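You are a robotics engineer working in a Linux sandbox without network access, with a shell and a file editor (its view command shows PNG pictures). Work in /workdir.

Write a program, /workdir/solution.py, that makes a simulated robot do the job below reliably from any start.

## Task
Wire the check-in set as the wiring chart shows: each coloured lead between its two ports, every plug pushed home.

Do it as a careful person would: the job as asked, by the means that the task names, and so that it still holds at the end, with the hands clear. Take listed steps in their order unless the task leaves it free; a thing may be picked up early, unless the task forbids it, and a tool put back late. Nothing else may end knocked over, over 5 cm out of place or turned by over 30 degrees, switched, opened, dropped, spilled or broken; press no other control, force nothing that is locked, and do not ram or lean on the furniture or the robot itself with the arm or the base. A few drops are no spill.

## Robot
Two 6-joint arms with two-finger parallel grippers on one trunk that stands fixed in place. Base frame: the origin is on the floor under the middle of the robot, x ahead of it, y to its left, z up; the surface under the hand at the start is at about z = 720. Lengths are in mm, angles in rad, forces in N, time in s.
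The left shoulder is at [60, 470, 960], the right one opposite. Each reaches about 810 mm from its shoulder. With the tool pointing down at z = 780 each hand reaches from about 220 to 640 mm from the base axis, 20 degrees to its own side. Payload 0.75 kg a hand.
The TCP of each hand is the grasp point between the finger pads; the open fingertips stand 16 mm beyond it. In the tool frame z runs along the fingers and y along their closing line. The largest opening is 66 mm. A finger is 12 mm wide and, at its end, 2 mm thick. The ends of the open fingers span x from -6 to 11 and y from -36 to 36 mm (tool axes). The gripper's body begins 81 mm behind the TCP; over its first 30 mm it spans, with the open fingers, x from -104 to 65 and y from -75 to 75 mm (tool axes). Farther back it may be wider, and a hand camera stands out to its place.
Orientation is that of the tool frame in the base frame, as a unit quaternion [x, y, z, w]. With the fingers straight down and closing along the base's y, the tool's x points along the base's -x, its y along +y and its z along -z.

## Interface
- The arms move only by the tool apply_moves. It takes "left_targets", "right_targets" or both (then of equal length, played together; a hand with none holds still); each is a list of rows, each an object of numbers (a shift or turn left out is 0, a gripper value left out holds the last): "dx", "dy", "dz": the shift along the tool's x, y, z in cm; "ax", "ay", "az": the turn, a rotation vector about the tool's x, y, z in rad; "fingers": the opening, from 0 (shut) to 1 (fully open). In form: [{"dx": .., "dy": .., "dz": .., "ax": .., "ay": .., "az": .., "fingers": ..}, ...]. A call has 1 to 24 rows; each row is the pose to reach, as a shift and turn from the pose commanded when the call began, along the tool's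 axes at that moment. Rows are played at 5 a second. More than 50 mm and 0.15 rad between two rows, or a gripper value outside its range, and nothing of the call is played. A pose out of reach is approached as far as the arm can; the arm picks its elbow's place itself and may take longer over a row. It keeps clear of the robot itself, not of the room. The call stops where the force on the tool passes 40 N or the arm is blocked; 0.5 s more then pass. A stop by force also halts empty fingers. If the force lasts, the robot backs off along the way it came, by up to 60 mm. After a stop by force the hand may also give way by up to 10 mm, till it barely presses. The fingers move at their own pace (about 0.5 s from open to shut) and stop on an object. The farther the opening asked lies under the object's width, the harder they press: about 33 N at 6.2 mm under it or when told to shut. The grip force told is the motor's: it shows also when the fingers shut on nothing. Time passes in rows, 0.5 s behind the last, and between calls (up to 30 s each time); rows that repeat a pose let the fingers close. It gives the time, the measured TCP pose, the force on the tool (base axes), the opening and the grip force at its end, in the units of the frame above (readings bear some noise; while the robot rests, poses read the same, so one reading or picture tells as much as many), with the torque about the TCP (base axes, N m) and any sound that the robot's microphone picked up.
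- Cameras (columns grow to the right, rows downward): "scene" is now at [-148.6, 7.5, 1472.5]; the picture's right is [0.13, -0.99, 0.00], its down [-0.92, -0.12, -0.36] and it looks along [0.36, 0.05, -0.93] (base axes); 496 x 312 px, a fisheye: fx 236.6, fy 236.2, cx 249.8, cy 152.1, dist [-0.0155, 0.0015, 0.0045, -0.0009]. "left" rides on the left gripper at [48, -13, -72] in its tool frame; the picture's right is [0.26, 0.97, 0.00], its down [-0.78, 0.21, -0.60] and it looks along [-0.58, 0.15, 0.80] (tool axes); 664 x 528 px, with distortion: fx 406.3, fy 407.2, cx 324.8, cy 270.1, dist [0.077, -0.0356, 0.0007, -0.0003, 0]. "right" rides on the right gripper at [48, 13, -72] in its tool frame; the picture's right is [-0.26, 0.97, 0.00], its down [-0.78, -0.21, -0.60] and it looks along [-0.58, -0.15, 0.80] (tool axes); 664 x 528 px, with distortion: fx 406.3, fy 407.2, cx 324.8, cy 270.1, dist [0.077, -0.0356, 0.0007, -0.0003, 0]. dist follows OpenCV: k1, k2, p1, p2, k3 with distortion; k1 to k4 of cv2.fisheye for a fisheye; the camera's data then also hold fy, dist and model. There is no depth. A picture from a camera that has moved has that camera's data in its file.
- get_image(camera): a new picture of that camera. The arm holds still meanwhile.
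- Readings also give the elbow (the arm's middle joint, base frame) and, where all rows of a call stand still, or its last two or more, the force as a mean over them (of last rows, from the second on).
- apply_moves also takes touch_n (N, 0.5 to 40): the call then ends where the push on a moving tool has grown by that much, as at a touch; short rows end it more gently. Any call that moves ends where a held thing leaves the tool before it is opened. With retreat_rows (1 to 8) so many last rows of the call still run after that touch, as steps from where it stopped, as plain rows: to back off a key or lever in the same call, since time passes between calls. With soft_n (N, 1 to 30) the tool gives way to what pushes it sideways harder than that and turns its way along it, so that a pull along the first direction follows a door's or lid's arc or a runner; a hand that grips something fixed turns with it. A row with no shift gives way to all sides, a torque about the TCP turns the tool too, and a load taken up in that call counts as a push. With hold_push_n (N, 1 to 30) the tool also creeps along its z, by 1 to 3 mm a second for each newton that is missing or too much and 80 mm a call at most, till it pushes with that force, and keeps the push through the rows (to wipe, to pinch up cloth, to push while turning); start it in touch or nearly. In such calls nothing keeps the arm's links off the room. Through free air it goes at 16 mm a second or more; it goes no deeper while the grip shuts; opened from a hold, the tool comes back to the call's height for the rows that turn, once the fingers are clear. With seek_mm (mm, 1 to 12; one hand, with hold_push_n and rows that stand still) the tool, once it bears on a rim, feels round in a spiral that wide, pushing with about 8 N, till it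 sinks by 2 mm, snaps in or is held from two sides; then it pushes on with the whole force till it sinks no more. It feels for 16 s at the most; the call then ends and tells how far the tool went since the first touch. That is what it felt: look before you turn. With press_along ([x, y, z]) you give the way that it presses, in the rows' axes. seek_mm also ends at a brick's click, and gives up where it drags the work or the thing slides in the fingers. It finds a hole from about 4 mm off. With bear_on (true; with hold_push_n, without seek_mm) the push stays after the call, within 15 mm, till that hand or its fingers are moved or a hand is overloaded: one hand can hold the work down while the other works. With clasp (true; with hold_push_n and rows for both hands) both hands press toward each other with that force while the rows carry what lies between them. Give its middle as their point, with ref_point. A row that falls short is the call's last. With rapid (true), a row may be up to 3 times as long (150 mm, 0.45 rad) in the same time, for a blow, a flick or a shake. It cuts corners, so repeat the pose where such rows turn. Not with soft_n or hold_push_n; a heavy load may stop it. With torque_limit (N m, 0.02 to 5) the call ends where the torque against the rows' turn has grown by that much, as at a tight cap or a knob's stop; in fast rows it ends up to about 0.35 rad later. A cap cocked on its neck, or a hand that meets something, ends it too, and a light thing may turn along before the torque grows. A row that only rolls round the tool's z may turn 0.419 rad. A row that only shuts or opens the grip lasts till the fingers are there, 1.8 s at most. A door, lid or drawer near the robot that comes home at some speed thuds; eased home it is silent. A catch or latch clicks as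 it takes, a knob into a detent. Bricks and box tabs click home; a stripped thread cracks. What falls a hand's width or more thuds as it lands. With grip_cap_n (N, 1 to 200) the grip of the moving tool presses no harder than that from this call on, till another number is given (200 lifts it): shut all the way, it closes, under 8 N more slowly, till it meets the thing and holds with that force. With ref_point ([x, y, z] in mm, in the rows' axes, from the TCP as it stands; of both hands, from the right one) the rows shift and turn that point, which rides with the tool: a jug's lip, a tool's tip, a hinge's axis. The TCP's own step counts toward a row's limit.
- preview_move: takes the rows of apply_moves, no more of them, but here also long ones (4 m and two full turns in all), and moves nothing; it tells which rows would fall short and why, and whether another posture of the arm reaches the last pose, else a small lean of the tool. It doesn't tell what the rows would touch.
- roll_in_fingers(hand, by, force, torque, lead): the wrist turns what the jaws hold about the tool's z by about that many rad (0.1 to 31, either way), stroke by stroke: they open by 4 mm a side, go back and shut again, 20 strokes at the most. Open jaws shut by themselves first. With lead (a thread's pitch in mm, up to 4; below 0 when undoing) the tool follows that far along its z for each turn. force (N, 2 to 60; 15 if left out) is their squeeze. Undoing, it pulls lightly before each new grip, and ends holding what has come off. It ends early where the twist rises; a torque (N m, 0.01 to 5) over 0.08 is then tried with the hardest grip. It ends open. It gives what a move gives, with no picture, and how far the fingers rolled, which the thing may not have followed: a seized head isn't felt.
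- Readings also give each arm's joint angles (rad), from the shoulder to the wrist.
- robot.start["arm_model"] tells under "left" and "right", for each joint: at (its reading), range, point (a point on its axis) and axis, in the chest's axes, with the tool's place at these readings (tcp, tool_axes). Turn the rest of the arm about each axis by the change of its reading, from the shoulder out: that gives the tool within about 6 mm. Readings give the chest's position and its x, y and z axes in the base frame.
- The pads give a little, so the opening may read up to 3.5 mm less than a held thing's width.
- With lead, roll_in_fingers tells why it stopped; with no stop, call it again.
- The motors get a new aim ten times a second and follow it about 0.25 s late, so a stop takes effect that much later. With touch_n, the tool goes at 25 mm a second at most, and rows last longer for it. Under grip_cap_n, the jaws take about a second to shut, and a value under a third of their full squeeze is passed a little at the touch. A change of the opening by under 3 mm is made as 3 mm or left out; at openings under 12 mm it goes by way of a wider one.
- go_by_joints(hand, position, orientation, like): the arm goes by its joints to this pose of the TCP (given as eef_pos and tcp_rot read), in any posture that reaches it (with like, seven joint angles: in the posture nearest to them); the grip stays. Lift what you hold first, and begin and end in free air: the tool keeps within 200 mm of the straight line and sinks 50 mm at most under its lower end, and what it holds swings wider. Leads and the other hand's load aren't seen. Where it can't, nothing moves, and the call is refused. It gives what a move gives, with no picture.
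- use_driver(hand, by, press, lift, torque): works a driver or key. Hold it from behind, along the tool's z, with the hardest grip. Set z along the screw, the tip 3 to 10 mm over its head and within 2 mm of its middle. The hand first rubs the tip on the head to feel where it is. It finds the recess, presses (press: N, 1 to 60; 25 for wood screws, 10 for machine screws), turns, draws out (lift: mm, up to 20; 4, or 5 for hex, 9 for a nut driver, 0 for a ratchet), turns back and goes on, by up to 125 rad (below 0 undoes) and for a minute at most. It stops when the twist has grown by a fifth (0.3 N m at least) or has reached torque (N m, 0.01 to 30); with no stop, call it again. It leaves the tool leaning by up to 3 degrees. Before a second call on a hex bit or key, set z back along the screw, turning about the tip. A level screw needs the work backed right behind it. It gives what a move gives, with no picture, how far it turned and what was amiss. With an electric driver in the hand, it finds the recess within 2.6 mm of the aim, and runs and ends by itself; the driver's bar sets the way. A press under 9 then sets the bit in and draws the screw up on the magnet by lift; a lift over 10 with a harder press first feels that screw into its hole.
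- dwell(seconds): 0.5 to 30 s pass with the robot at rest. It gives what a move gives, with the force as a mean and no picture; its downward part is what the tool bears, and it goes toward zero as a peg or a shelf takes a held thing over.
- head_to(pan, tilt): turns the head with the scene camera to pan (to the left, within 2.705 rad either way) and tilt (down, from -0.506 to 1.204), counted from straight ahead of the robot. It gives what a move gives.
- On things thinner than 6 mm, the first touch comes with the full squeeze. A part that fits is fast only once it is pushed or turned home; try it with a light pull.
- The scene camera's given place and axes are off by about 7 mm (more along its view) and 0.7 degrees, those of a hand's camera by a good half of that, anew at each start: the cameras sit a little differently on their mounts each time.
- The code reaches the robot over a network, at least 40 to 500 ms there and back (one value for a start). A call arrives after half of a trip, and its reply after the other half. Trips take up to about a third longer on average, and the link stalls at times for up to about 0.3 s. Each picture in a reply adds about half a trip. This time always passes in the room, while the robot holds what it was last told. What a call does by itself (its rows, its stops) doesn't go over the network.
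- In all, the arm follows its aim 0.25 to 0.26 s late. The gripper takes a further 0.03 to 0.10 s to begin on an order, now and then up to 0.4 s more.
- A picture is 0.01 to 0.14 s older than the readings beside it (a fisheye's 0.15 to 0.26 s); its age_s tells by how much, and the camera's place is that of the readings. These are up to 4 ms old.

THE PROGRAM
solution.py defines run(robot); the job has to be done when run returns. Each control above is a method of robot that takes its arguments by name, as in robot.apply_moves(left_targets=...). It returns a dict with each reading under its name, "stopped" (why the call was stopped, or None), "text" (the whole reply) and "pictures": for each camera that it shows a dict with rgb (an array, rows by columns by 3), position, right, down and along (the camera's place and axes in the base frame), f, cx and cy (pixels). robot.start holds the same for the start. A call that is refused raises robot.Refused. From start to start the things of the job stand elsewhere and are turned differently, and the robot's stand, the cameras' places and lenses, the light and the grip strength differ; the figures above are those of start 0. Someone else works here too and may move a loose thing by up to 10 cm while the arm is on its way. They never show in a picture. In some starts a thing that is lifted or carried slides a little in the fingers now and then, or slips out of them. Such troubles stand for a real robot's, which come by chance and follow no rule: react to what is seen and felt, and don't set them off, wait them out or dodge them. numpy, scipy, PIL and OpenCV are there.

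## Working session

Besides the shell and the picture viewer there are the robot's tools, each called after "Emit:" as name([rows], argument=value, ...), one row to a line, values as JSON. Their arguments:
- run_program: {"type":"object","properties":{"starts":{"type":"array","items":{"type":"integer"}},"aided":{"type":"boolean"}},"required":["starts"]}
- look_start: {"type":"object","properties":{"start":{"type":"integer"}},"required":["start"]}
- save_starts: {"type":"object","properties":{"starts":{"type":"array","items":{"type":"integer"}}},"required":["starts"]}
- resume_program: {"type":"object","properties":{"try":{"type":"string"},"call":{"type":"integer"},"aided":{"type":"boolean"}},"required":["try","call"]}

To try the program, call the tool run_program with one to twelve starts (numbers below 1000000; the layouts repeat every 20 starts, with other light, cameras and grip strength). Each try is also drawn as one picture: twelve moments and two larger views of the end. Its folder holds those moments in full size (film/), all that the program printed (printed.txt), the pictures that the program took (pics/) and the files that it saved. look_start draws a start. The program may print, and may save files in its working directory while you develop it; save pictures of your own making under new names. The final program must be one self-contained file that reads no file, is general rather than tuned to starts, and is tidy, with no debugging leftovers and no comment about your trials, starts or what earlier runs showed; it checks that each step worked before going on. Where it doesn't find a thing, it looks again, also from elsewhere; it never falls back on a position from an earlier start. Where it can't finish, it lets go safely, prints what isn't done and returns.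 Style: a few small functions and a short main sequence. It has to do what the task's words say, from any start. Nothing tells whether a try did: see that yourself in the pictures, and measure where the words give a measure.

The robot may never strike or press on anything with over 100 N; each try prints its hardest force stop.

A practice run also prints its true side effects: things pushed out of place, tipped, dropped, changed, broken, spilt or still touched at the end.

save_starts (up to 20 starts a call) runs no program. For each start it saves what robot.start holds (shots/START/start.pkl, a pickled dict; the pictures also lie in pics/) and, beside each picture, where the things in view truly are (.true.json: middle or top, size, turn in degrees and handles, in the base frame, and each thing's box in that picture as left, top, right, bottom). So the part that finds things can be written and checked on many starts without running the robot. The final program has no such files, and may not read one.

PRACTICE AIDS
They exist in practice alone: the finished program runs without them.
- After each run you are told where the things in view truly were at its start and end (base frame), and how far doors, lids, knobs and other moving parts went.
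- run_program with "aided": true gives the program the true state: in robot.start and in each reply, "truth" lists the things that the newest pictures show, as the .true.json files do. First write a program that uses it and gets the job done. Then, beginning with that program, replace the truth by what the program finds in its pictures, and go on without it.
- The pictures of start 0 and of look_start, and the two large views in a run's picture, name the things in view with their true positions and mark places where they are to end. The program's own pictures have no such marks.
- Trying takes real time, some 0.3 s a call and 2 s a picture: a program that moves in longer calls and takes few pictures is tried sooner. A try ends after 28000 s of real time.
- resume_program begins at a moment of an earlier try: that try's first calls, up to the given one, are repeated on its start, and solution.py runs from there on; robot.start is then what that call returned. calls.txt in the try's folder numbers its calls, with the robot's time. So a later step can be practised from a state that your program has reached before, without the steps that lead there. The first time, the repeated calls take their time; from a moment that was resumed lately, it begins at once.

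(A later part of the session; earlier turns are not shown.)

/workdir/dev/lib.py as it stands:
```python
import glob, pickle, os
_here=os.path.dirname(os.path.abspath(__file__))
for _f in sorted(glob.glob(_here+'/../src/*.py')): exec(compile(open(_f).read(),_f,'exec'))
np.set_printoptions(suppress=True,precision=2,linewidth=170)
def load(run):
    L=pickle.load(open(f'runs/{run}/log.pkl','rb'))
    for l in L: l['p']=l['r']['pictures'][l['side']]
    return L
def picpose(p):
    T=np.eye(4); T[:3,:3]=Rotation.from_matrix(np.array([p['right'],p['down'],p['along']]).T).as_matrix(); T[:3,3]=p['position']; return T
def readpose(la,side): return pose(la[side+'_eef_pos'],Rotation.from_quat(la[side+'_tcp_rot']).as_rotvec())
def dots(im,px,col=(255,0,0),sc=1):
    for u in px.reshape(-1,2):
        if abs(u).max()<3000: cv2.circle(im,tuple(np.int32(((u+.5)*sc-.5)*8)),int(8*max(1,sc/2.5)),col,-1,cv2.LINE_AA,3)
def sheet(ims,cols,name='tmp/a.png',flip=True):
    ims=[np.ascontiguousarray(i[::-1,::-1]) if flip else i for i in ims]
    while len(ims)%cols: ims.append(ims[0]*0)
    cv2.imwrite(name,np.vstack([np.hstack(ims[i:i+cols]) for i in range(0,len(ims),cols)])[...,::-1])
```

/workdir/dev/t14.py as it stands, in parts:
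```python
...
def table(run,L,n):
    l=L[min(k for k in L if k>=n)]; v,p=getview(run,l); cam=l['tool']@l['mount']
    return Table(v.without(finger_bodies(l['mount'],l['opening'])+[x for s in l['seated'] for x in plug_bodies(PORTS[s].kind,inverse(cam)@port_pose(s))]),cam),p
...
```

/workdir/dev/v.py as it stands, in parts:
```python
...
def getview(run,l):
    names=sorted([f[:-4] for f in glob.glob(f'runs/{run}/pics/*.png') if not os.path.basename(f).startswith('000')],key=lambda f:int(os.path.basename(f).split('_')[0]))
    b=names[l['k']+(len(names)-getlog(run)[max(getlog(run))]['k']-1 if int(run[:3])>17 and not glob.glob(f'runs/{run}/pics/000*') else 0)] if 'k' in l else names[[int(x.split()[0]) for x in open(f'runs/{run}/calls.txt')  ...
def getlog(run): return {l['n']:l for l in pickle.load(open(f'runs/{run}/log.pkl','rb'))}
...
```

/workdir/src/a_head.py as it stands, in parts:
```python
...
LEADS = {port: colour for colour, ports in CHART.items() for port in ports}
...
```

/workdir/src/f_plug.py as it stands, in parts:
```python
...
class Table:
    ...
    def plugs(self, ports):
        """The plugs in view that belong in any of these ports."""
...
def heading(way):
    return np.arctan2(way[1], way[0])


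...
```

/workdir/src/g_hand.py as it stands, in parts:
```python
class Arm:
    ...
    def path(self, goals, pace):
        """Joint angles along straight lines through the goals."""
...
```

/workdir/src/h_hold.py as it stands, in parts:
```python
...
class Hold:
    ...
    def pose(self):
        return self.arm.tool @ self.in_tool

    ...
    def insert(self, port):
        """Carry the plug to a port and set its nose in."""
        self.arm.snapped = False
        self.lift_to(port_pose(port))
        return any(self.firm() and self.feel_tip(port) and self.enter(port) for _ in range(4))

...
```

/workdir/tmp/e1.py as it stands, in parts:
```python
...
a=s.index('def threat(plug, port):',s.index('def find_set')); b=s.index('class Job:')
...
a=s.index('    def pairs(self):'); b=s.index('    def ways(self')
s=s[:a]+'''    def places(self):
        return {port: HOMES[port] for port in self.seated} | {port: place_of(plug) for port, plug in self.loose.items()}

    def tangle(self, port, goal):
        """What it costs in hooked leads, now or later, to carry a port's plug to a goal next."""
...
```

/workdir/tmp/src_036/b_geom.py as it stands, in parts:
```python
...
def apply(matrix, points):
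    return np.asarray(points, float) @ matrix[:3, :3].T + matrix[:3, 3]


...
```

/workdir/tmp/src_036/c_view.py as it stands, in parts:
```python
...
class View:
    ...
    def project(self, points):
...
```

Emit:
run_program(starts=[100,101,104,105,109,111,113,114,116,117,119,125])

```text
start 100: the program ran to its end; ended at 747 s after 633 calls; force stops 4, the hardest at 40 N; side effects: none; picture: runs/040_start100/film.png
truly, at the start (base frame, mm): green lead middle [372.0, 82.0, 723.0]; green plug middle [468.0, 168.0, 725.0], turned -78.0 degrees; green plug middle [494.0, 39.0, 725.0], turned -79.0 degrees; orange lead middle [368.0, 39.0, 724.0]; orange plug middle [481.0, 92.0, 725.0], turned -94.0 degrees; orange plug middle [474.0, -39.0, 725.0], turned -97.0 degrees; blue lead middle [345.0, -146.0, 723.0]; blue plug middle [454.0, -73.0, 727.0], turned -85.0 degrees; blue plug middle [462.0, -205.0, 727.0], turned -88.0 degrees; red lead middle [339.0, -161.0, 724.0]; red plug middle [479.0, -156.0, 726.0], turned -113.0 degrees; red plug middle [398.0, -264.0, 726.0], turned -111.0 degrees; short rail middle [375.0, 397.0, 728.0], turned 0.0 degrees; short rail middle [375.0, 443.0, 728.0], turned 0.0 degrees
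truly, at the end (base frame, mm): green lead middle [413.0, 141.0, 740.0]; green plug middle [516.0, 42.0, 761.0], turned -90.0 degrees; orange lead middle [408.0, 62.0, 740.0]; orange plug middle [516.0, 128.0, 761.0], turned -90.0 degrees; orange plug middle [516.0, -4.0, 761.0], turned -90.0 degrees; blue lead middle [409.0, -172.0, 740.0]; red lead middle [414.0, -247.0, 743.0]; red plug middle [516.0, -354.0, 761.0], turned -90.0 degrees; short rail middle [375.0, 397.0, 728.0], turned 0.0 degrees; short rail middle [375.0, 443.0, 728.0], turned 0.0 degrees; long rail middle [430.0, 489.0, 728.0], turned 0.0 degrees; long rail middle [430.0, 535.0, 728.0], turned 0.0 degrees; side wall middle [475.0, 588.0, 754.0], turned 0.0 degrees; side wall middle [475.0, 632.0, 754.0], turned 0.0 degrees; wall stand middle [475.0, 610.0, 728.0], turned -90.0 degrees; red goal wall middle [364.0, 755.0, 750.0], turned -90.0 degrees
[43] r20 rDC [-119, -219, -21] f0.9 in@10 ok@33-35/1.9,-0.8 x-0.1 POWER
[120] r25 rDC [-35, -107, 19] f1.1 in@5 ok@22-35ss/2.0,-1.1 x0.2 DC IN
[198] r30 bLAN [-57, -155, 1] f-0.5 in@5 ok@33-35/2.6,-0.1 x0.0 DOOR LOCKS
[272] r30 bLAN [-64, -22, 10] f0.8 in@5 ok@28-35sss/1.3,-0.6 x0.1 LAN 2
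[344] l30 oC [-35, 141, -4] f-0.3 in@10 ok@22-35s/1.2,-0.1 x0.1 KEY WRITER
[416] r35 oA [-41, 9, -8] f0.9 in@10 ok@33-35sss/0.9,-0.4 x-0.3 USB 2
[489] l30 gC [-48, 222, 13] f-0.2 in@10 ok@22-35s/1.0,-0.7 x-0.1 PRINTER
[554] l30 gA [-22, 89, -15] f1.1 in@10 ok@28-35ss/1.3,-0.8 x-0.2 USB 1
review x0.0 x-0.7 x-0.2 x-0.5 x0.1 x-0.2 x-1.4 x-0.2
All leads are plugged in.
calls 633 t 746.7 cpu 71 MB 205

start 101: the program ran to its end; ended at 1088 s after 737 calls; force stops 7, the hardest at 40 N; side effects: none; picture: runs/040_start101/film.png
truly, at the start (base frame, mm): green lead middle [255.0, 12.0, 721.0]; green plug middle [336.0, 113.0, 725.0], turned -65.0 degrees; green plug middle [378.0, -5.0, 727.0], turned -67.0 degrees; orange lead middle [342.0, 10.0, 724.0]; orange plug middle [455.0, 70.0, 725.0], turned -92.0 degrees; orange plug middle [449.0, -62.0, 725.0], turned -94.0 degrees; blue lead middle [346.0, -88.0, 723.0]; blue plug middle [461.0, -24.0, 727.0], turned -91.0 degrees; blue plug middle [458.0, -156.0, 727.0], turned -91.0 degrees; red lead middle [275.0, -288.0, 722.0]; red plug middle [392.0, -233.0, 726.0], turned -96.0 degrees; red plug middle [379.0, -364.0, 726.0], turned -96.0 degrees; short rail middle [375.0, 347.0, 728.0], turned 0.0 degrees; short rail middle [375.0, 393.0, 728.0], turned 0.0 degrees
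truly, at the end (base frame, mm): green lead middle [412.0, 90.0, 742.0]; green plug middle [516.0, 188.0, 761.0], turned -90.0 degrees; orange lead middle [408.0, 16.0, 740.0]; orange plug middle [516.0, 78.0, 761.0], turned -90.0 degrees; blue lead middle [409.0, -219.0, 740.0]; blue plug middle [519.0, -290.0, 761.0], turned -90.0 degrees; red lead middle [415.0, -298.0, 740.0]; red plug middle [516.0, -404.0, 761.0], turned -90.0 degrees; short rail middle [375.0, 393.0, 728.0], turned 0.0 degrees; short rail middle [375.0, 347.0, 728.0], turned 0.0 degrees; long rail middle [430.0, 439.0, 728.0], turned 0.0 degrees; long rail middle [430.0, 485.0, 728.0], turned 0.0 degrees; side wall middle [475.0, 538.0, 754.0], turned 0.0 degrees; side wall middle [475.0, 582.0, 754.0], turned 0.0 degrees; wall stand middle [475.0, 560.0, 728.0], turned -90.0 degrees; corner post middle [304.0, 710.0, 762.0], turned -90.0 degrees
[43] r25 bLAN [-61, -56, -1] f0.7 in@5 ok@28-35s/1.9,-1.1 x-0.5 DOOR LOCKS
[120] r30 oA [-64, 37, 8] put
[170] r30 bLAN [-61, 81, 41] f0.9 in@5 ok@28-35s/1.0,-0.3 x0.3 LAN 2
[248] l30 gC [-182, 219, 19] f-0.2 in@15 ok@22-35/0.3,-0.1 x-0.0 PRINTER
[325] r25 gA [-155, 84, -46] put
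[362] l35 gA [-45, 85, -21] f0.4 in@10 ok@28-35ssss/0.4,0.1 x-0.4 USB 1
[439] r30 rDC [-124, -134, -6] f1.6 in@10 ok@28-35s/2.7,-1.4 x0.0 DC IN
[518] r20 rDC [-136, -272, -34] f1.5 in@5 ok@28-35s/2.1,-1.5 x-0.3 POWER
[589] l30 oC [-61, 169, 0] f-0.0 in@15 ok@22-35ss/0.6,-0.5 x0.1 KEY WRITER
[658] r30 oA [-95, 57, -8] f1.1 in@5 ok@28-35sss/2.8,-1.0 x0.2 USB 2
review x-0.4 x-0.3 x0.1 x0.0 x0.2 x-0.5 x0.1 x-0.1
All leads are plugged in.
calls 737 t 1088.0 cpu 99 MB 206

start 104: the program ran to its end; ended at 984 s after 699 calls; force stops 2, the hardest at 40 N; side effects: none; picture: runs/040_start104/film.png
truly, at the start (base frame, mm): green lead middle [254.0, 209.0, 723.0]; green plug middle [366.0, 273.0, 725.0], turned -91.0 degrees; green plug middle [363.0, 141.0, 725.0], turned -91.0 degrees; orange lead middle [260.0, -13.0, 724.0]; orange plug middle [379.0, 35.0, 725.0], turned -99.0 degrees; orange plug middle [359.0, -96.0, 725.0], turned -99.0 degrees; blue lead middle [320.0, -81.0, 723.0]; blue plug middle [451.0, -72.0, 727.0], turned -116.0 degrees; blue plug middle [392.0, -191.0, 727.0], turned -116.0 degrees; red lead middle [327.0, -302.0, 723.0]; red plug middle [444.0, -246.0, 726.0], turned -95.0 degrees; red plug middle [432.0, -378.0, 726.0], turned -95.0 degrees; wiring chart middle [708.0, -104.0, 853.0], turned -92.0 degrees; short rail middle [325.0, 397.0, 728.0], turned 0.0 degrees
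truly, at the end (base frame, mm): green lead middle [362.0, 143.0, 741.0]; green plug middle [466.0, 238.0, 761.0], turned -90.0 degrees; orange lead middle [358.0, 59.0, 740.0]; blue lead middle [359.0, -172.0, 739.0]; blue plug middle [469.0, -240.0, 761.0], turned -90.0 degrees; red lead middle [364.0, -248.0, 742.0]; red plug middle [466.0, -142.0, 761.0], turned -89.0 degrees; red plug middle [466.0, -354.0, 761.0], turned -90.0 degrees; short rail middle [325.0, 397.0, 728.0], turned 0.0 degrees; short rail middle [325.0, 443.0, 728.0], turned 0.0 degrees; long rail middle [380.0, 489.0, 728.0], turned 0.0 degrees; long rail middle [380.0, 535.0, 728.0], turned 0.0 degrees; side wall middle [425.0, 588.0, 754.0], turned 0.0 degrees; side wall middle [425.0, 632.0, 754.0], turned 0.0 degrees; wall stand middle [425.0, 610.0, 728.0], turned -90.0 degrees; red goal wall middle [314.0, 755.0, 750.0], turned -90.0 degrees
[44] l30 oC [-87, 82, -9] put
[78] r0 rDC [-50, -195, 174] nopick
[99] r30 oA [-106, -47, -26] f1.4 in@10 ok@22-35s/0.6,-0.7 x0.1 USB 2
[175] l30 gA [-103, 191, -1] f0.2 in@10 ok@33-35sss/0.7,-0.5 x-0.7 USB 1
[255] l30 gC [-99, 327, 41] f-0.7 in@15 ok@28-35s/0.5,0.1 x-0.3 PRINTER
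[333] l30 oC [-45, 169, 2] f-0.2 in@15 ok@28-35s/0.7,-0.3 x0.8 KEY WRITER
[407] r30 rDC [-22, -197, -5] f1.7 in@5 ok@28-35s/1.5,-0.9 x-0.3 DC IN
[479] r16 rDC [-33, -331, -28] f1.2 in@5 ok@28-35s/1.5,-1.0 x-0.3 POWER
[549] r30 bLAN [-77, -146, -26] f1.2 in@5 ok@28-35/1.1,-1.2 x-0.2 DOOR LOCKS
[618] r30 bLAN [-16, -24, 0] f1.3 in@5 ok@33-35ss/2.2,-0.8 x-0.4 LAN 2
review x-0.2 x-0.4 x-0.2 x0.1 x0.1 x-0.6 x-0.8 x-0.3
All leads are plugged in.
calls 699 t 984.0 cpu 99 MB 203

start 105: the program ran to its end; ended at 891 s after 650 calls; force stops 2, the hardest at 40 N; side effects: none; picture: runs/040_start105/film.png
truly, at the start (base frame, mm): green lead middle [262.0, 72.0, 724.0]; green plug middle [355.0, 173.0, 725.0], turned -69.0 degrees; green plug middle [378.0, 38.0, 725.0], turned -71.0 degrees; orange lead middle [290.0, -43.0, 724.0]; orange plug middle [401.0, -14.0, 726.0], turned -111.0 degrees; orange plug middle [391.0, -134.0, 725.0], turned -108.0 degrees; blue lead middle [289.0, -138.0, 723.0]; blue plug middle [409.0, -84.0, 727.0], turned -96.0 degrees; blue plug middle [394.0, -215.0, 727.0], turned -96.0 degrees; red lead middle [322.0, -272.0, 723.0]; red plug middle [458.0, -272.0, 726.0], turned -125.0 degrees; red plug middle [382.0, -380.0, 726.0], turned -125.0 degrees; short rail middle [325.0, 397.0, 728.0], turned 0.0 degrees; wiring chart middle [746.0, -34.0, 853.0], turned -98.0 degrees
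truly, at the end (base frame, mm): green lead middle [363.0, 141.0, 742.0]; green plug middle [466.0, 42.0, 761.0], turned -91.0 degrees; orange lead middle [358.0, 63.0, 740.0]; orange plug middle [466.0, -4.0, 761.0], turned -90.0 degrees; blue lead middle [359.0, -172.0, 740.0]; red lead middle [364.0, -255.0, 742.0]; red plug middle [466.0, -142.0, 761.0], turned -90.0 degrees; red plug middle [466.0, -354.0, 761.0], turned -90.0 degrees; short rail middle [325.0, 397.0, 728.0], turned 0.0 degrees; short rail middle [325.0, 443.0, 728.0], turned 0.0 degrees; long rail middle [380.0, 489.0, 728.0], turned 0.0 degrees; long rail middle [380.0, 535.0, 728.0], turned 0.0 degrees; side wall middle [425.0, 588.0, 754.0], turned 0.0 degrees; side wall middle [425.0, 632.0, 754.0], turned 0.0 degrees; wall stand middle [425.0, 610.0, 728.0], turned -90.0 degrees
[44] l30 oC [-66, 31, -20] f0.1 in@15 ok@22-35ss/0.6,-0.2 x-0.6 KEY WRITER
[123] r30 oA [-76, -86, -38] f0.8 in@15 ok@22-35s/0.4,-0.4 x0.1 USB 2
[202] r30 rDC [-10, -230, -35] f1.5 in@5 ok@28-35ss/2.0,-0.9 x-0.1 DC IN
[279] r20 rDC [-87, -338, -43] f1.2 in@15 ok@28-35s/1.5,-1.3 x-0.0 POWER
[356] r30 bLAN [-75, -166, -6] f0.9 in@5 ok@33-35/2.0,-0.4 x-0.1 DOOR LOCKS
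[433] r30 bLAN [-60, -34, 5] f1.0 in@5 ok@28-35s/1.0,-0.9 x-0.2 LAN 2
[504] l30 gC [-111, 226, 13] f0.2 in@10 ok@22-35/1.0,-0.4 x-0.3 PRINTER
[569] l30 gA [-77, 95, -20] f1.1 in@10 ok@28-35ss/1.3,-0.5 x-0.3 USB 1
review x-0.2 x-0.4 x-1.0 x-0.3 x0.0 x-0.2 x-0.4 x-0.2
All leads are plugged in.
calls 650 t 891.2 cpu 72 MB 205

start 109: the program ran to its end; ended at 749 s after 646 calls; force stops 6, the hardest at 40 N; side effects: none; picture: runs/040_start109/film.png
truly, at the start (base frame, mm): green lead middle [273.0, 243.0, 724.0]; green plug middle [396.0, 284.0, 725.0], turned -102.0 degrees; green plug middle [364.0, 148.0, 726.0], turned -106.0 degrees; orange lead middle [325.0, 135.0, 723.0]; orange plug middle [448.0, 175.0, 725.0], turned -103.0 degrees; orange plug middle [418.0, 47.0, 725.0], turned -103.0 degrees; blue lead middle [307.0, -73.0, 724.0]; blue plug middle [438.0, -76.0, 727.0], turned -122.0 degrees; blue plug middle [369.0, -188.0, 727.0], turned -122.0 degrees; red lead middle [316.0, -186.0, 723.0]; red plug middle [435.0, -136.0, 726.0], turned -98.0 degrees; red plug middle [417.0, -267.0, 726.0], turned -98.0 degrees
truly, at the end (base frame, mm): green lead middle [363.0, 139.0, 742.0]; green plug middle [466.0, 238.0, 761.0], turned -90.0 degrees; orange lead middle [358.0, 61.0, 740.0]; blue lead middle [359.0, -169.0, 740.0]; blue plug middle [469.0, -240.0, 761.0], turned -90.0 degrees; red lead middle [365.0, -248.0, 740.0]; red plug middle [466.0, -142.0, 761.0], turned -90.0 degrees; red plug middle [466.0, -354.0, 761.0], turned -91.0 degrees; short rail middle [325.0, 397.0, 728.0], turned 0.0 degrees; short rail middle [325.0, 443.0, 728.0], turned 0.0 degrees; long rail middle [380.0, 489.0, 728.0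], turned 0.0 degrees; long rail middle [380.0, 535.0, 728.0], turned 0.0 degrees; side wall middle [425.0, 588.0, 754.0], turned 0.0 degrees; side wall middle [425.0, 632.0, 754.0], turned 0.0 degrees; wall stand middle [425.0, 610.0, 728.0], turned -90.0 degrees; red goal wall middle [314.0, 755.0, 750.0], turned -90.0 degrees
[48] l30 oA [-48, 94, -13] f1.1 in@10 ok@28-35sss/1.1,-0.8 x-0.3 USB 2
[126] l30 gA [-101, 193, -10] f0.5 in@10 ok@28-35sss/1.8,-0.7 x-0.2 USB 1
[206] l30 oC [-15, 225, 4] f-0.0 in@15 ok@22-42sss/3.5,-0.7 x0.2 KEY WRITER
[287] l30 gC [-74, 330, 45] f-0.2 in@5 ok@22-35/0.9,-0.9 x-0.4 PRINTER
[360] r16 rDC [-49, -219, -8] f1.1 in@10 ok@28-35s/1.8,-1.2 x-0.2 POWER
[431] r20 rDC [-32, -83, 24] f1.8 in@10 ok@28-35s/2.1,-1.5 x0.5 DC IN
[500] r30 bLAN [-120, -167, -38] f1.0 in@5 ok@28-35s/1.3,-0.7 x0.2 DOOR LOCKS
[567] r30 bLAN [-30, -28, 2] f1.4 in@5 ok@28-35s/1.7,-0.7 x0.2 LAN 2
review x-0.3 x-0.0 x0.3 x0.4 x-0.2 x-0.1 x0.2 x-0.3
All leads are plugged in.
calls 646 t 748.6 cpu 73 MB 205

start 111: the program ran to its end; ended at 862 s after 680 calls; force stops 1, the hardest at 40 N; side effects: none; picture: runs/040_start111/film.png
truly, at the start (base frame, mm): green lead middle [307.0, 53.0, 723.0]; green plug middle [411.0, 128.0, 725.0], turned -85.0 degrees; green plug middle [422.0, -3.0, 725.0], turned -85.0 degrees; orange lead middle [269.0, -34.0, 724.0]; orange plug middle [354.0, 63.0, 725.0], turned -72.0 degrees; orange plug middle [394.0, -63.0, 725.0], turned -72.0 degrees; blue lead middle [335.0, -204.0, 723.0]; blue plug middle [455.0, -153.0, 727.0], turned -97.0 degrees; blue plug middle [440.0, -285.0, 727.0], turned -96.0 degrees; red lead middle [274.0, -324.0, 724.0]; red plug middle [351.0, -221.0, 726.0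], turned -67.0 degrees; red plug middle [403.0, -343.0, 726.0], turned -68.0 degrees; short rail middle [325.0, 347.0, 728.0], turned 0.0 degrees; short rail middle [325.0, 393.0, 728.0], turned 0.0 degrees; wiring chart middle [749.0, -64.0, 853.0], turned -92.0 degrees
truly, at the end (base frame, mm): green lead middle [363.0, 92.0, 740.0]; green plug middle [466.0, -8.0, 761.0], turned -91.0 degrees; orange lead middle [358.0, 11.0, 740.0]; orange plug middle [466.0, -54.0, 761.0], turned -90.0 degrees; blue lead middle [359.0, -217.0, 739.0]; red lead middle [364.0, -297.0, 744.0]; red plug middle [466.0, -192.0, 761.0], turned -90.0 degrees; red plug middle [466.0, -404.0, 762.0], turned -90.0 degrees; short rail middle [325.0, 393.0, 728.0], turned 0.0 degrees; short rail middle [325.0, 347.0, 728.0], turned 0.0 degrees; long rail middle [380.0, 439.0, 728.0], turned 0.0 degrees; long rail middle [380.0, 485.0, 728.0], turned 0.0 degrees; side wall middle [425.0, 538.0, 754.0], turned 0.0 degrees; side wall middle [425.0, 582.0, 754.0], turned 0.0 degrees; wall stand middle [425.0, 560.0, 728.0], turned -90.0 degrees; red goal wall middle [313.0, 705.0, 750.0], turned -90.0 degrees
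[51] r30 bLAN [-14, -55, -7] f0.2 in@5 ok@28-35s/1.3,-0.3 x0.2 LAN 2
[127] r20 bLAN [-29, -186, -7] f0.8 in@5 ok@33-35/1.3,-0.7 x-0.4 DOOR LOCKS
[206] r16 rDC [-117, -110, 29] f1.2 in@10 ok@33-35s/1.7,-1.0 x-0.4 DC IN
[284] r16 rDC [-60, -242, -5] f1.2 in@5 ok@28-35/1.2,-1.0 x-0.1 POWER
[355] l30 oC [-112, 168, 18] f-0.2 in@15 ok@22-35ss/0.6,-0.2 x-0.1 KEY WRITER
[428] r30 oA [-69, 39, -3] f0.9 in@10 ok@28-35ss/0.6,-0.9 x-0.1 USB 2
[500] l30 gC [-54, 230, 5] f-0.1 in@15 ok@28-35/0.8,-0.5 x-0.6 PRINTER
[569] l30 gA [-43, 96, -13] nofeel put
[600] l30 gA [-41, 87, -16] f1.2 in@10 ok@28-35ss/1.0,-0.8 x-1.0 USB 1
review x-0.7 x-0.5 x-0.7 x-1.2 x-0.1 x-0.3 x-0.5 x-0.1
All leads are plugged in.
calls 680 t 861.5 cpu 86 MB 205

start 113: the program ran to its end; ended at 864 s after 724 calls; force stops 4, the hardest at 40 N; side effects: none; picture: runs/040_start113/film.png
truly, at the start (base frame, mm): green lead middle [286.0, 141.0, 723.0]; green plug middle [400.0, 200.0, 725.0], turned -93.0 degrees; green plug middle [392.0, 68.0, 725.0], turned -93.0 degrees; orange lead middle [324.0, -12.0, 724.0]; orange plug middle [460.0, -11.0, 725.0], turned -119.0 degrees; orange plug middle [373.0, -133.0, 726.0], turned -126.0 degrees; blue lead middle [335.0, -156.0, 723.0]; blue plug middle [438.0, -76.0, 727.0], turned -88.0 degrees; blue plug middle [455.0, -209.0, 727.0], turned -83.0 degrees; red lead middle [307.0, -396.0, 723.0]; red plug middle [367.0, -282.0, 726.0], turned -59.0 degrees; red plug middle [436.0, -395.0, 726.0], turned -59.0 degrees
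truly, at the end (base frame, mm): green lead middle [363.0, 142.0, 740.0]; green plug middle [466.0, 42.0, 761.0], turned -91.0 degrees; orange lead middle [358.0, 61.0, 740.0]; orange plug middle [466.0, -4.0, 761.0], turned -89.0 degrees; blue lead middle [359.0, -168.0, 739.0]; blue plug middle [469.0, -240.0, 761.0], turned -90.0 degrees; red lead middle [364.0, -248.0, 743.0]; red plug middle [466.0, -142.0, 761.0], turned -90.0 degrees; red plug middle [466.0, -354.0, 761.0], turned -90.0 degrees; short rail middle [325.0, 397.0, 728.0], turned 0.0 degrees; short rail middle [325.0, 443.0, 728.0], turned 0.0 degrees; long rail middle [380.0, 489.0, 728.0], turned 0.0 degrees; long rail middle [380.0, 535.0, 728.0], turned 0.0 degrees; side wall middle [425.0, 588.0, 754.0], turned 0.0 degrees; side wall middle [425.0, 632.0, 754.0], turned 0.0 degrees; wall stand middle [425.0, 610.0, 728.0], turned -90.0 degrees
[44] l30 oC [-8, 32, -28] f-0.2 in@15 ok@22-35s/0.6,-0.2 x-1.2 KEY WRITER
[122] r30 oA [-96, -88, -46] f0.7 in@10 ok@28-35ssss/0.9,-0.5 x0.1 USB 2
[202] r8 rDC [-100, -225, 31] put
[242] r30 bLAN [-31, -26, 2] f0.4 in@5 ok@28-35ss/1.2,-0.3 x0.1 LAN 2
[319] r35 bLAN [-14, -158, 7] nopick
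[347] r35 bLAN [-13, -158, 7] f-0.2 in@5 ok@28-35/1.6,-0.5 x-0.6 DOOR LOCKS
[427] r16 rDC [-30, -341, -29] f0.9 in@5 ok@28-35s/1.3,-0.7 x0.6 POWER
[503] r20 rDC [-45, -86, 26] f1.2 in@5 ok@22-35ss/1.8,-1.3 x0.2 DC IN
[574] l30 gC [-66, 249, -5] f-0.4 in@10 ok@22-35/0.9,-0.4 x-0.4 PRINTER
[643] l30 gA [-73, 117, -8] f0.8 in@5 ok@28-35sss/0.8,-0.9 x-0.4 USB 1
review x-0.6 x0.2 x-0.7 x-0.9 x0.1 x0.2 x-0.4 x0.0
All leads are plugged in.
calls 724 t 864.4 cpu 93 MB 203

start 114: the program ran to its end; ended at 950 s after 738 calls; force stops 6, the hardest at 45 N; side effects: none; picture: runs/040_start114/film.png
truly, at the start (base frame, mm): green lead middle [300.0, 64.0, 723.0]; green plug middle [365.0, 173.0, 725.0], turned -64.0 degrees; green plug middle [429.0, 57.0, 725.0], turned -60.0 degrees; orange lead middle [292.0, -83.0, 724.0]; orange plug middle [391.0, -6.0, 725.0], turned -81.0 degrees; orange plug middle [412.0, -127.0, 725.0], turned -85.0 degrees; blue lead middle [280.0, -109.0, 723.0]; blue plug middle [406.0, -68.0, 727.0], turned -99.0 degrees; blue plug middle [375.0, -196.0, 727.0], turned -102.0 degrees; red lead middle [271.0, -316.0, 723.0]; red plug middle [394.0, -277.0, 726.0], turned -103.0 degrees; red plug middle [365.0, -405.0, 726.0], turned -103.0 degrees
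truly, at the end (base frame, mm): green lead middle [363.0, 141.0, 740.0]; green plug middle [466.0, 42.0, 761.0], turned -91.0 degrees; orange lead middle [358.0, 62.0, 741.0]; orange plug middle [466.0, 128.0, 761.0], turned -90.0 degrees; orange plug middle [466.0, -4.0, 761.0], turned -90.0 degrees; blue lead middle [359.0, -172.0, 739.0]; blue plug middle [469.0, -240.0, 761.0], turned -90.0 degrees; red lead middle [364.0, -246.0, 743.0]; red plug middle [466.0, -354.0, 761.0], turned -91.0 degrees; short rail middle [325.0, 397.0, 728.0], turned 0.0 degrees; short rail middle [325.0, 443.0, 728.0], turned 0.0 degrees; long rail middle [380.0, 489.0, 728.0], turned 0.0 degrees; long rail middle [380.0, 535.0, 728.0], turned 0.0 degrees; side wall middle [425.0, 588.0, 754.0], turned 0.0 degrees; side wall middle [425.0, 632.0, 754.0], turned 0.0 degrees; wall stand middle [425.0, 610.0, 728.0], turned -90.0 degrees
[44] l30 oC [-75, 46, 9] f-0.3 in@10 ok@22-42sss/1.3,-0.3 x0.2 KEY WRITER
[153] r30 oA [-53, -78, -36] put
[192] l30 oA [-45, 46, 0] f1.5 in@10 ok@28-35ss/0.9,-0.7 x-0.9 USB 2
[286] r30 rDC [-72, -230, -13] f1.5 in@5 ok@22-35s/1.9,-0.4 x0.0 DC IN
[364] r16 rDC [-102, -361, -51] f0.9 in@10 ok@28-35s/1.7,-0.7 x-0.5 POWER
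[443] r30 bLAN [-93, -149, -12] f-1.9 in@5 ok@28-35s/1.0,0.2 x-0.5 DOOR LOCKS
[516] r30 bLAN [-60, -16, 14] f1.3 in@5 ok@28-35s/1.9,-0.7 x-0.1 LAN 2
[585] l30 gC [-102, 230, 26] f-0.8 in@10 ok@28-35/1.0,-0.8 x-0.4 PRINTER
[655] l30 gA [-35, 111, -6] f0.7 in@5 ok@28-35ss/1.4,-0.9 x0.0 USB 1
review x-0.6 x-0.1 x-0.1 x-0.3 x-0.6+ x-0.2 x-0.8 x-0.3
All leads are plugged in.
calls 738 t 950.0 cpu 97 MB 221

start 116: the program ran to its end; ended at 916 s after 647 calls; force stops 2, the hardest at 40 N; side effects: none; picture: runs/040_start116/film.png
truly, at the start (base frame, mm): green lead middle [260.0, 65.0, 724.0]; green plug middle [351.0, 156.0, 725.0], turned -75.0 degrees; green plug middle [384.0, 28.0, 725.0], turned -75.0 degrees; orange lead middle [272.0, 3.0, 723.0]; orange plug middle [364.0, 92.0, 725.0], turned -77.0 degrees; orange plug middle [394.0, -37.0, 725.0], turned -77.0 degrees; blue lead middle [295.0, -151.0, 723.0]; blue plug middle [406.0, -82.0, 727.0], turned -88.0 degrees; blue plug middle [410.0, -214.0, 727.0], turned -88.0 degrees; red lead middle [272.0, -291.0, 723.0]; red plug middle [401.0, -282.0, 726.0], turned -117.0 degrees; red plug middle [341.0, -400.0, 726.0], turned -117.0 degrees; short rail middle [325.0, 397.0, 728.0], turned 0.0 degrees; wiring chart middle [705.0, -171.0, 853.0], turned -91.0 degrees; short rail middle [325.0, 443.0, 728.0], turned 0.0 degrees
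truly, at the end (base frame, mm): green lead middle [363.0, 140.0, 742.0]; green plug middle [466.0, 42.0, 761.0], turned -90.0 degrees; orange lead middle [358.0, 67.0, 740.0]; orange plug middle [466.0, -4.0, 761.0], turned -90.0 degrees; blue lead middle [359.0, -172.0, 739.0]; blue plug middle [469.0, -240.0, 761.0], turned -90.0 degrees; red lead middle [364.0, -247.0, 743.0]; red plug middle [466.0, -142.0, 761.0], turned -90.0 degrees; red plug middle [466.0, -354.0, 761.0], turned -90.0 degrees; short rail middle [325.0, 397.0, 728.0], turned 0.0 degrees; short rail middle [325.0, 443.0, 728.0], turned 0.0 degrees; long rail middle [380.0, 489.0, 728.0], turned 0.0 degrees; long rail middle [380.0, 535.0, 728.0], turned 0.0 degrees; side wall middle [425.0, 588.0, 754.0], turned 0.0 degrees; side wall middle [425.0, 632.0, 754.0], turned 0.0 degrees; wall stand middle [425.0, 610.0, 728.0], turned -90.0 degrees
[44] l30 gC [-116, 210, 14] f-0.2 in@15 ok@22-35s/0.2,-0.3 x-0.7 PRINTER
[122] l30 gA [-78, 79, -26] f0.2 in@10 ok@28-35ss/1.2,-0.7 x-0.7 USB 1
[199] r30 rDC [-66, -238, -27] f1.7 in@10 ok@33-35ss/2.3,-0.4 x-0.4 DC IN
[278] r16 rDC [-126, -358, -53] f1.5 in@10 ok@33-35/1.8,-1.0 x-0.6 POWER
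[354] r30 bLAN [-59, -163, 1] f0.6 in@5 ok@28-35/1.1,-1.0 x-0.4 DOOR LOCKS
[428] r30 bLAN [-63, -31, 6] f0.4 in@5 ok@28-35s/1.1,-0.1 x0.1 LAN 2
[498] l30 oC [-102, 145, 12] f-0.3 in@10 ok@22-35s/0.7,-0.4 x-0.5 KEY WRITER
[566] l30 oA [-70, 13, -10] f1.7 in@5 ok@28-35sss/1.3,-0.6 x-0.6 USB 2
review x-0.7 x-0.4 x-1.2 x-0.6 x-0.4 x-0.2 x-0.2 x-0.1
All leads are plugged in.
calls 647 t 915.9 cpu 73 MB 205

start 117: the program ran to its end; ended at 792 s after 659 calls; force stops 2, the hardest at 40 N; side effects: none; picture: runs/040_start117/film.png
truly, at the start (base frame, mm): green lead middle [304.0, 117.0, 724.0]; green plug middle [429.0, 160.0, 725.0], turned -103.0 degrees; green plug middle [396.0, 31.0, 725.0], turned -99.0 degrees; orange lead middle [338.0, 50.0, 723.0]; orange plug middle [450.0, 115.0, 725.0], turned -91.0 degrees; orange plug middle [447.0, -17.0, 725.0], turned -92.0 degrees; blue lead middle [289.0, -130.0, 723.0]; blue plug middle [401.0, -63.0, 727.0], turned -90.0 degrees; blue plug middle [402.0, -195.0, 727.0], turned -90.0 degrees; red lead middle [268.0, -308.0, 723.0]; red plug middle [376.0, -237.0, 726.0], turned -87.0 degrees; red plug middle [382.0, -369.0, 726.0], turned -87.0 degrees; short rail middle [325.0, 397.0, 728.0], turned 0.0 degrees; short rail middle [325.0, 443.0, 728.0], turned 0.0 degrees; wiring chart middle [714.0, 15.0, 853.0], turned -89.0 degrees
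truly, at the end (base frame, mm): green lead middle [363.0, 140.0, 742.0]; green plug middle [466.0, 238.0, 761.0], turned -90.0 degrees; orange lead middle [358.0, 65.0, 740.0]; blue lead middle [359.0, -172.0, 740.0]; blue plug middle [469.0, -240.0, 761.0], turned -90.0 degrees; red lead middle [364.0, -247.0, 742.0]; red plug middle [466.0, -142.0, 761.0], turned -90.0 degrees; red plug middle [466.0, -354.0, 761.0], turned -91.0 degrees; short rail middle [325.0, 397.0, 728.0], turned 0.0 degrees; short rail middle [325.0, 443.0, 728.0], turned 0.0 degrees; long rail middle [380.0, 489.0, 728.0], turned 0.0 degrees; long rail middle [380.0, 535.0, 728.0], turned 0.0 degrees; side wall middle [425.0, 588.0, 754.0], turned 0.0 degrees; side wall middle [425.0, 632.0, 754.0], turned 0.0 degrees; wall stand middle [425.0, 610.0, 728.0], turned -90.0 degrees; red goal wall middle [314.0, 755.0, 750.0], turned -90.0 degrees
[47] r30 rDC [-90, -186, 2] f1.9 in@10 ok@28-35s/1.4,-1.1 x-0.4 DC IN
[128] r16 rDC [-82, -322, -33] f1.4 in@5 ok@33-35/1.8,-1.3 x-0.5 POWER
[205] l30 gC [-38, 207, -13] f-0.4 in@10 ok@28-35s/1.1,-0.7 x-0.2 PRINTER
[280] l30 gA [-70, 78, -27] f0.4 in@10 ok@28-35ss/1.1,-0.5 x-0.3 USB 1
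[355] r30 bLAN [-67, -145, 0] f1.3 in@5 ok@33-35/3.6,-1.0 x-1.6 DOOR LOCKS
[432] r30 bLAN [-67, -11, 14] f1.3 in@10 ok@28-35ss/2.0,-0.7 x-0.3 LAN 2
[505] l30 oC [-16, 165, -1] f-0.2 in@15 ok@22-35ss/0.7,-0.4 x0.3 KEY WRITER
[576] r30 oA [-19, 33, -2] f1.9 in@10 ok@28-35sss/0.9,-1.0 x-0.5 USB 2
review x-0.7 x-1.1 x-0.6 x-0.0 x-0.6 x-0.8 x0.7 x-0.4
All leads are plugged in.
calls 659 t 791.7 cpu 69 MB 204

start 119: the program ran to its end; ended at 1068 s after 737 calls; force stops 3, the hardest at 40 N; side effects: none; picture: runs/040_start119/film.png
truly, at the start (base frame, mm): green lead middle [272.0, 116.0, 724.0]; green plug middle [375.0, 185.0, 725.0], turned -89.0 degrees; green plug middle [389.0, 57.0, 725.0], turned -87.0 degrees; orange lead middle [318.0, 77.0, 723.0]; orange plug middle [439.0, 101.0, 725.0], turned -113.0 degrees; orange plug middle [401.0, -26.0, 725.0], turned -110.0 degrees; blue lead middle [265.0, -150.0, 723.0]; blue plug middle [372.0, -75.0, 727.0], turned -85.0 degrees; blue plug middle [383.0, -207.0, 727.0], turned -85.0 degrees; red lead middle [308.0, -301.0, 723.0]; red plug middle [426.0, -248.0, 726.0], turned -97.0 degrees; red plug middle [411.0, -379.0, 726.0], turned -97.0 degrees; short rail middle [325.0, 397.0, 728.0], turned 0.0 degrees
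truly, at the end (base frame, mm): green lead middle [363.0, 141.0, 742.0]; green plug middle [466.0, 42.0, 761.0], turned -91.0 degrees; orange lead middle [358.0, 63.0, 740.0]; orange plug middle [466.0, -4.0, 761.0], turned -90.0 degrees; blue lead middle [359.0, -172.0, 740.0]; blue plug middle [469.0, -240.0, 761.0], turned -90.0 degrees; red lead middle [364.0, -247.0, 743.0]; red plug middle [466.0, -142.0, 761.0], turned -90.0 degrees; red plug middle [466.0, -354.0, 761.0], turned -90.0 degrees; short rail middle [325.0, 397.0, 728.0], turned 0.0 degrees; short rail middle [325.0, 443.0, 728.0], turned 0.0 degrees; long rail middle [380.0, 489.0, 728.0], turned 0.0 degrees; long rail middle [380.0, 535.0, 728.0], turned 0.0 degrees; side wall middle [425.0, 588.0, 754.0], turned 0.0 degrees; side wall middle [425.0, 632.0, 754.0], turned 0.0 degrees; wall stand middle [425.0, 610.0, 728.0], turned -90.0 degrees
[45] r30 rDC [-39, -200, -7] f1.3 in@10 ok@28-35ss/4.0,-0.6 x-0.3 DC IN
[123] r20 rDC [-54, -333, -32] f1.2 in@10 ok@33-35s/2.8,-0.7 x-0.5 POWER
[203] r30 bLAN [-86, -155, 4] f-0.5 in@5 ok@28-35/1.5,-0.1 x-0.8 DOOR LOCKS
[289] r30 bLAN [-96, -22, 18] f0.4 in@5 ok@28-35sss/2.8,-0.8 x0.2 LAN 2
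[377] l30 oC [-27, 145, -22] f-0.3 in@10 ok@28-35ss/1.3,-0.4 x-0.1 KEY WRITER
[453] l30 oA [-65, 19, -20] put
[495] r30 oA [-55, 19, -16] f1.0 in@5 ok@22-35s/1.3,-0.1 x0.3 USB 2
[581] l30 gC [-93, 237, 2] f-0.4 in@20 ok@28-35/0.7,-1.1 x-0.7 PRINTER
[656] l30 gA [-73, 107, -12] f0.7 in@10 ok@28-35ss/1.4,-0.7 x-0.7 USB 1
review x-1.1 x-0.3 x-0.5 x-0.8 x-0.1 x-0.1 x-0.6 x-0.5
All leads are plugged in.
calls 737 t 1068.0 cpu 93 MB 201

start 125: the program ran to its end; ended at 836 s after 685 calls; force stops 4, the hardest at 40 N; side effects: none; picture: runs/040_start125/film.png
truly, at the start (base frame, mm): green lead middle [262.0, 72.0, 724.0]; green plug middle [355.0, 173.0, 725.0], turned -69.0 degrees; green plug middle [378.0, 38.0, 725.0], turned -71.0 degrees; orange lead middle [290.0, -43.0, 724.0]; orange plug middle [401.0, -14.0, 726.0], turned -111.0 degrees; orange plug middle [391.0, -134.0, 725.0], turned -108.0 degrees; blue lead middle [289.0, -138.0, 723.0]; blue plug middle [409.0, -84.0, 727.0], turned -96.0 degrees; blue plug middle [394.0, -215.0, 727.0], turned -96.0 degrees; red lead middle [322.0, -272.0, 723.0]; red plug middle [458.0, -272.0, 726.0], turned -125.0 degrees; red plug middle [382.0, -380.0, 726.0], turned -125.0 degrees; short rail middle [325.0, 397.0, 728.0], turned 0.0 degrees; short rail middle [325.0, 443.0, 728.0], turned 0.0 degrees
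truly, at the end (base frame, mm): green lead middle [362.0, 140.0, 742.0]; green plug middle [466.0, 42.0, 761.0], turned -91.0 degrees; orange lead middle [358.0, 63.0, 740.0]; orange plug middle [466.0, 128.0, 761.0], turned -90.0 degrees; orange plug middle [466.0, -4.0, 761.0], turned -90.0 degrees; blue lead middle [359.0, -172.0, 739.0]; red lead middle [364.0, -254.0, 742.0]; red plug middle [466.0, -354.0, 761.0], turned -91.0 degrees; short rail middle [325.0, 397.0, 728.0], turned 0.0 degrees; short rail middle [325.0, 443.0, 728.0], turned 0.0 degrees; long rail middle [380.0, 489.0, 728.0], turned 0.0 degrees; long rail middle [380.0, 535.0, 728.0], turned 0.0 degrees; side wall middle [425.0, 588.0, 754.0], turned 0.0 degrees; side wall middle [425.0, 632.0, 754.0], turned 0.0 degrees; wall stand middle [425.0, 610.0, 728.0], turned -90.0 degrees
[44] l30 oC [-66, 31, -21] f-0.4 in@15 ok@28-35s/0.7,-0.1 x-0.5 KEY WRITER
[121] r30 oA [-75, -86, -38] f1.0 in@10 ok@28-35ss/1.1,-0.6 x0.0 USB 2
[202] r30 rDC [-10, -230, -35] f1.3 in@10 ok@22-35ss/1.3,-0.6 x-0.0 DC IN
[280] r20 rDC [-86, -338, -43] f1.3 in@5 ok@28-35/1.5,-0.8 x0.0 POWER
[355] r30 bLAN [-75, -167, -6] f-0.4 in@5 ok@28-35ss/1.4,0.2 x0.1 DOOR LOCKS
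[432] r30 bLAN [-60, -34, 4] f0.4 in@5 ok@28-35s/1.2,-0.3 x0.2 LAN 2
[502] l30 gC [-111, 227, 18] put
[535] l30 gA [-70, 95, -12] f0.4 in@10 ok@28-35ss/1.4,-0.3 x-0.6 USB 1
[601] l30 gC [-45, 290, 20] f-1.0 in@5 ok@22-35s/1.1,-0.2 x-0.2 PRINTER
review x-0.1 x-0.4 x-0.4 x-0.5 x0.5 x-0.0 x0.3 x-0.1
All leads are plugged in.
calls 685 t 835.6 cpu 78 MB 204
```

```bash
cd /workdir && awk -F'[][]' '$2>=64 && $2<=99' runs/040_start104/log.txt | grep -v "STEP\|creep" | cut -c1-330; cat > tmp/x.py <<'EOF'
import sys,re; sys.path.insert(0,'dev')
from v import *
from t14 import table
run='040_start104'; L=getlog(run); ims=[]
for n in L:
    if 64<n<=90:
        t=table(run,L,n)[0]
        P=[p for p in t.plugs(list(LEADS)) if p.colour=='red']
        print(n,[(np.r_[p.pose[:2,3],np.degrees(heading(p.pose[:,0]))].round().tolist(),round(p.quality,2)) for p in P])
        if any(abs(p.pose[1,3]+195)<15 for p in P) or n>78:
            v,p=getview(run,L[n]); u=v.project(apply(t.to_camera,(-36,-196,6))); im=cv2.getRectSubPix(p['rgb'],(160,160),tuple(u)); im=cv2.resize(im,None,fx=2,fy=2,interpolation=cv2.INTER_CUBIC); im=np.ascontiguousarray(im[::-1,::-1]); cv2.putText(im,str(n),(5,18),0,.6,(0,255,255),2); ims.append(im)
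sheet(ims,5,flip=False)
EOF
python3 tmp/x.py; echo; grep -h "SEARCH" runs/0[234]*/log.txt | grep -o "\[-\?[0-9]*, -\?[0-9]*, -\?[0-9]*\]" | python3 -c "
import sys,collections
A=[eval(l) for l in sys.stdin]; print(len(A),[a for a in A if abs(a[2])>75])"
```

```text
[78] OVER ['ob']
[78] SEARCH from 63 [('gC', [-101, 323, -1], 0.91), ('oA', [-106, -47, -26], 1.0), ('oC', [-45, 169, 3], 0.98), ('rDC', [-33, -329, -5], 0.96), ('rDC', [-50, -195, 174], 0.8), ('gA', [-103, 191, -1], 0.92), ('bLAN', [-19, -27, -26], 1.0), ('bLAN', [-77, -145, -27], 1.0)]
[78] LAND Landing(along=0, across=0, height=0, opening=28.9) 5.0
[78] PICK [78] r0 rDC [-50, -195, 174]
[80] PICKED False 65.9 (50, 53)
[80] DONE [78] r0 rDC [-50, -195, 174] nopick
[98] OVER ['ob']
[98] SEARCH from 80 [('gC', [-101, 323, -1], 0.93), ('oA', [-106, -47, -26], 1.0), ('oC', [-45, 169, 3], 1.0), ('rDC', [-22, -198, -5], 0.94), ('rDC', [-33, -329, -5], 0.74), ('gA', [-103, 191, -1], 0.85), ('bLAN', [-77, -145, -26], 1.0), ('bLAN', [-19, -27, -26], 1.0)]
[99] LAND Landing(along=0, across=0, height=0, opening=32.9) 5.0
[99] PICK [99] r30 oA [-106, -47, -26]
65 []
67 []
69 []
72 []
74 [([-50.0, -195.0, 174.0], np.float64(0.8))]
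76 [([-33.0, -329.0, -5.0], np.float64(0.96)), ([-22.0, -197.0, -5.0], np.float64(0.62))]
78 [([-33.0, -328.0, -5.0], np.float64(0.96))]
83 [([-35.0, -326.0, -5.0], np.float64(0.62))]
85 [([-33.0, -329.0, -5.0], np.float64(0.74))]
87 [([-22.0, -198.0, -5.0], np.float64(0.94))]
89 []

2305 [[-76, -215, 172], [-76, -214, 172], [-71, -166, -171], [-89, -248, -158], [-39, -161, -172], [-50, -195, 174], [-39, -161, -173]]
```

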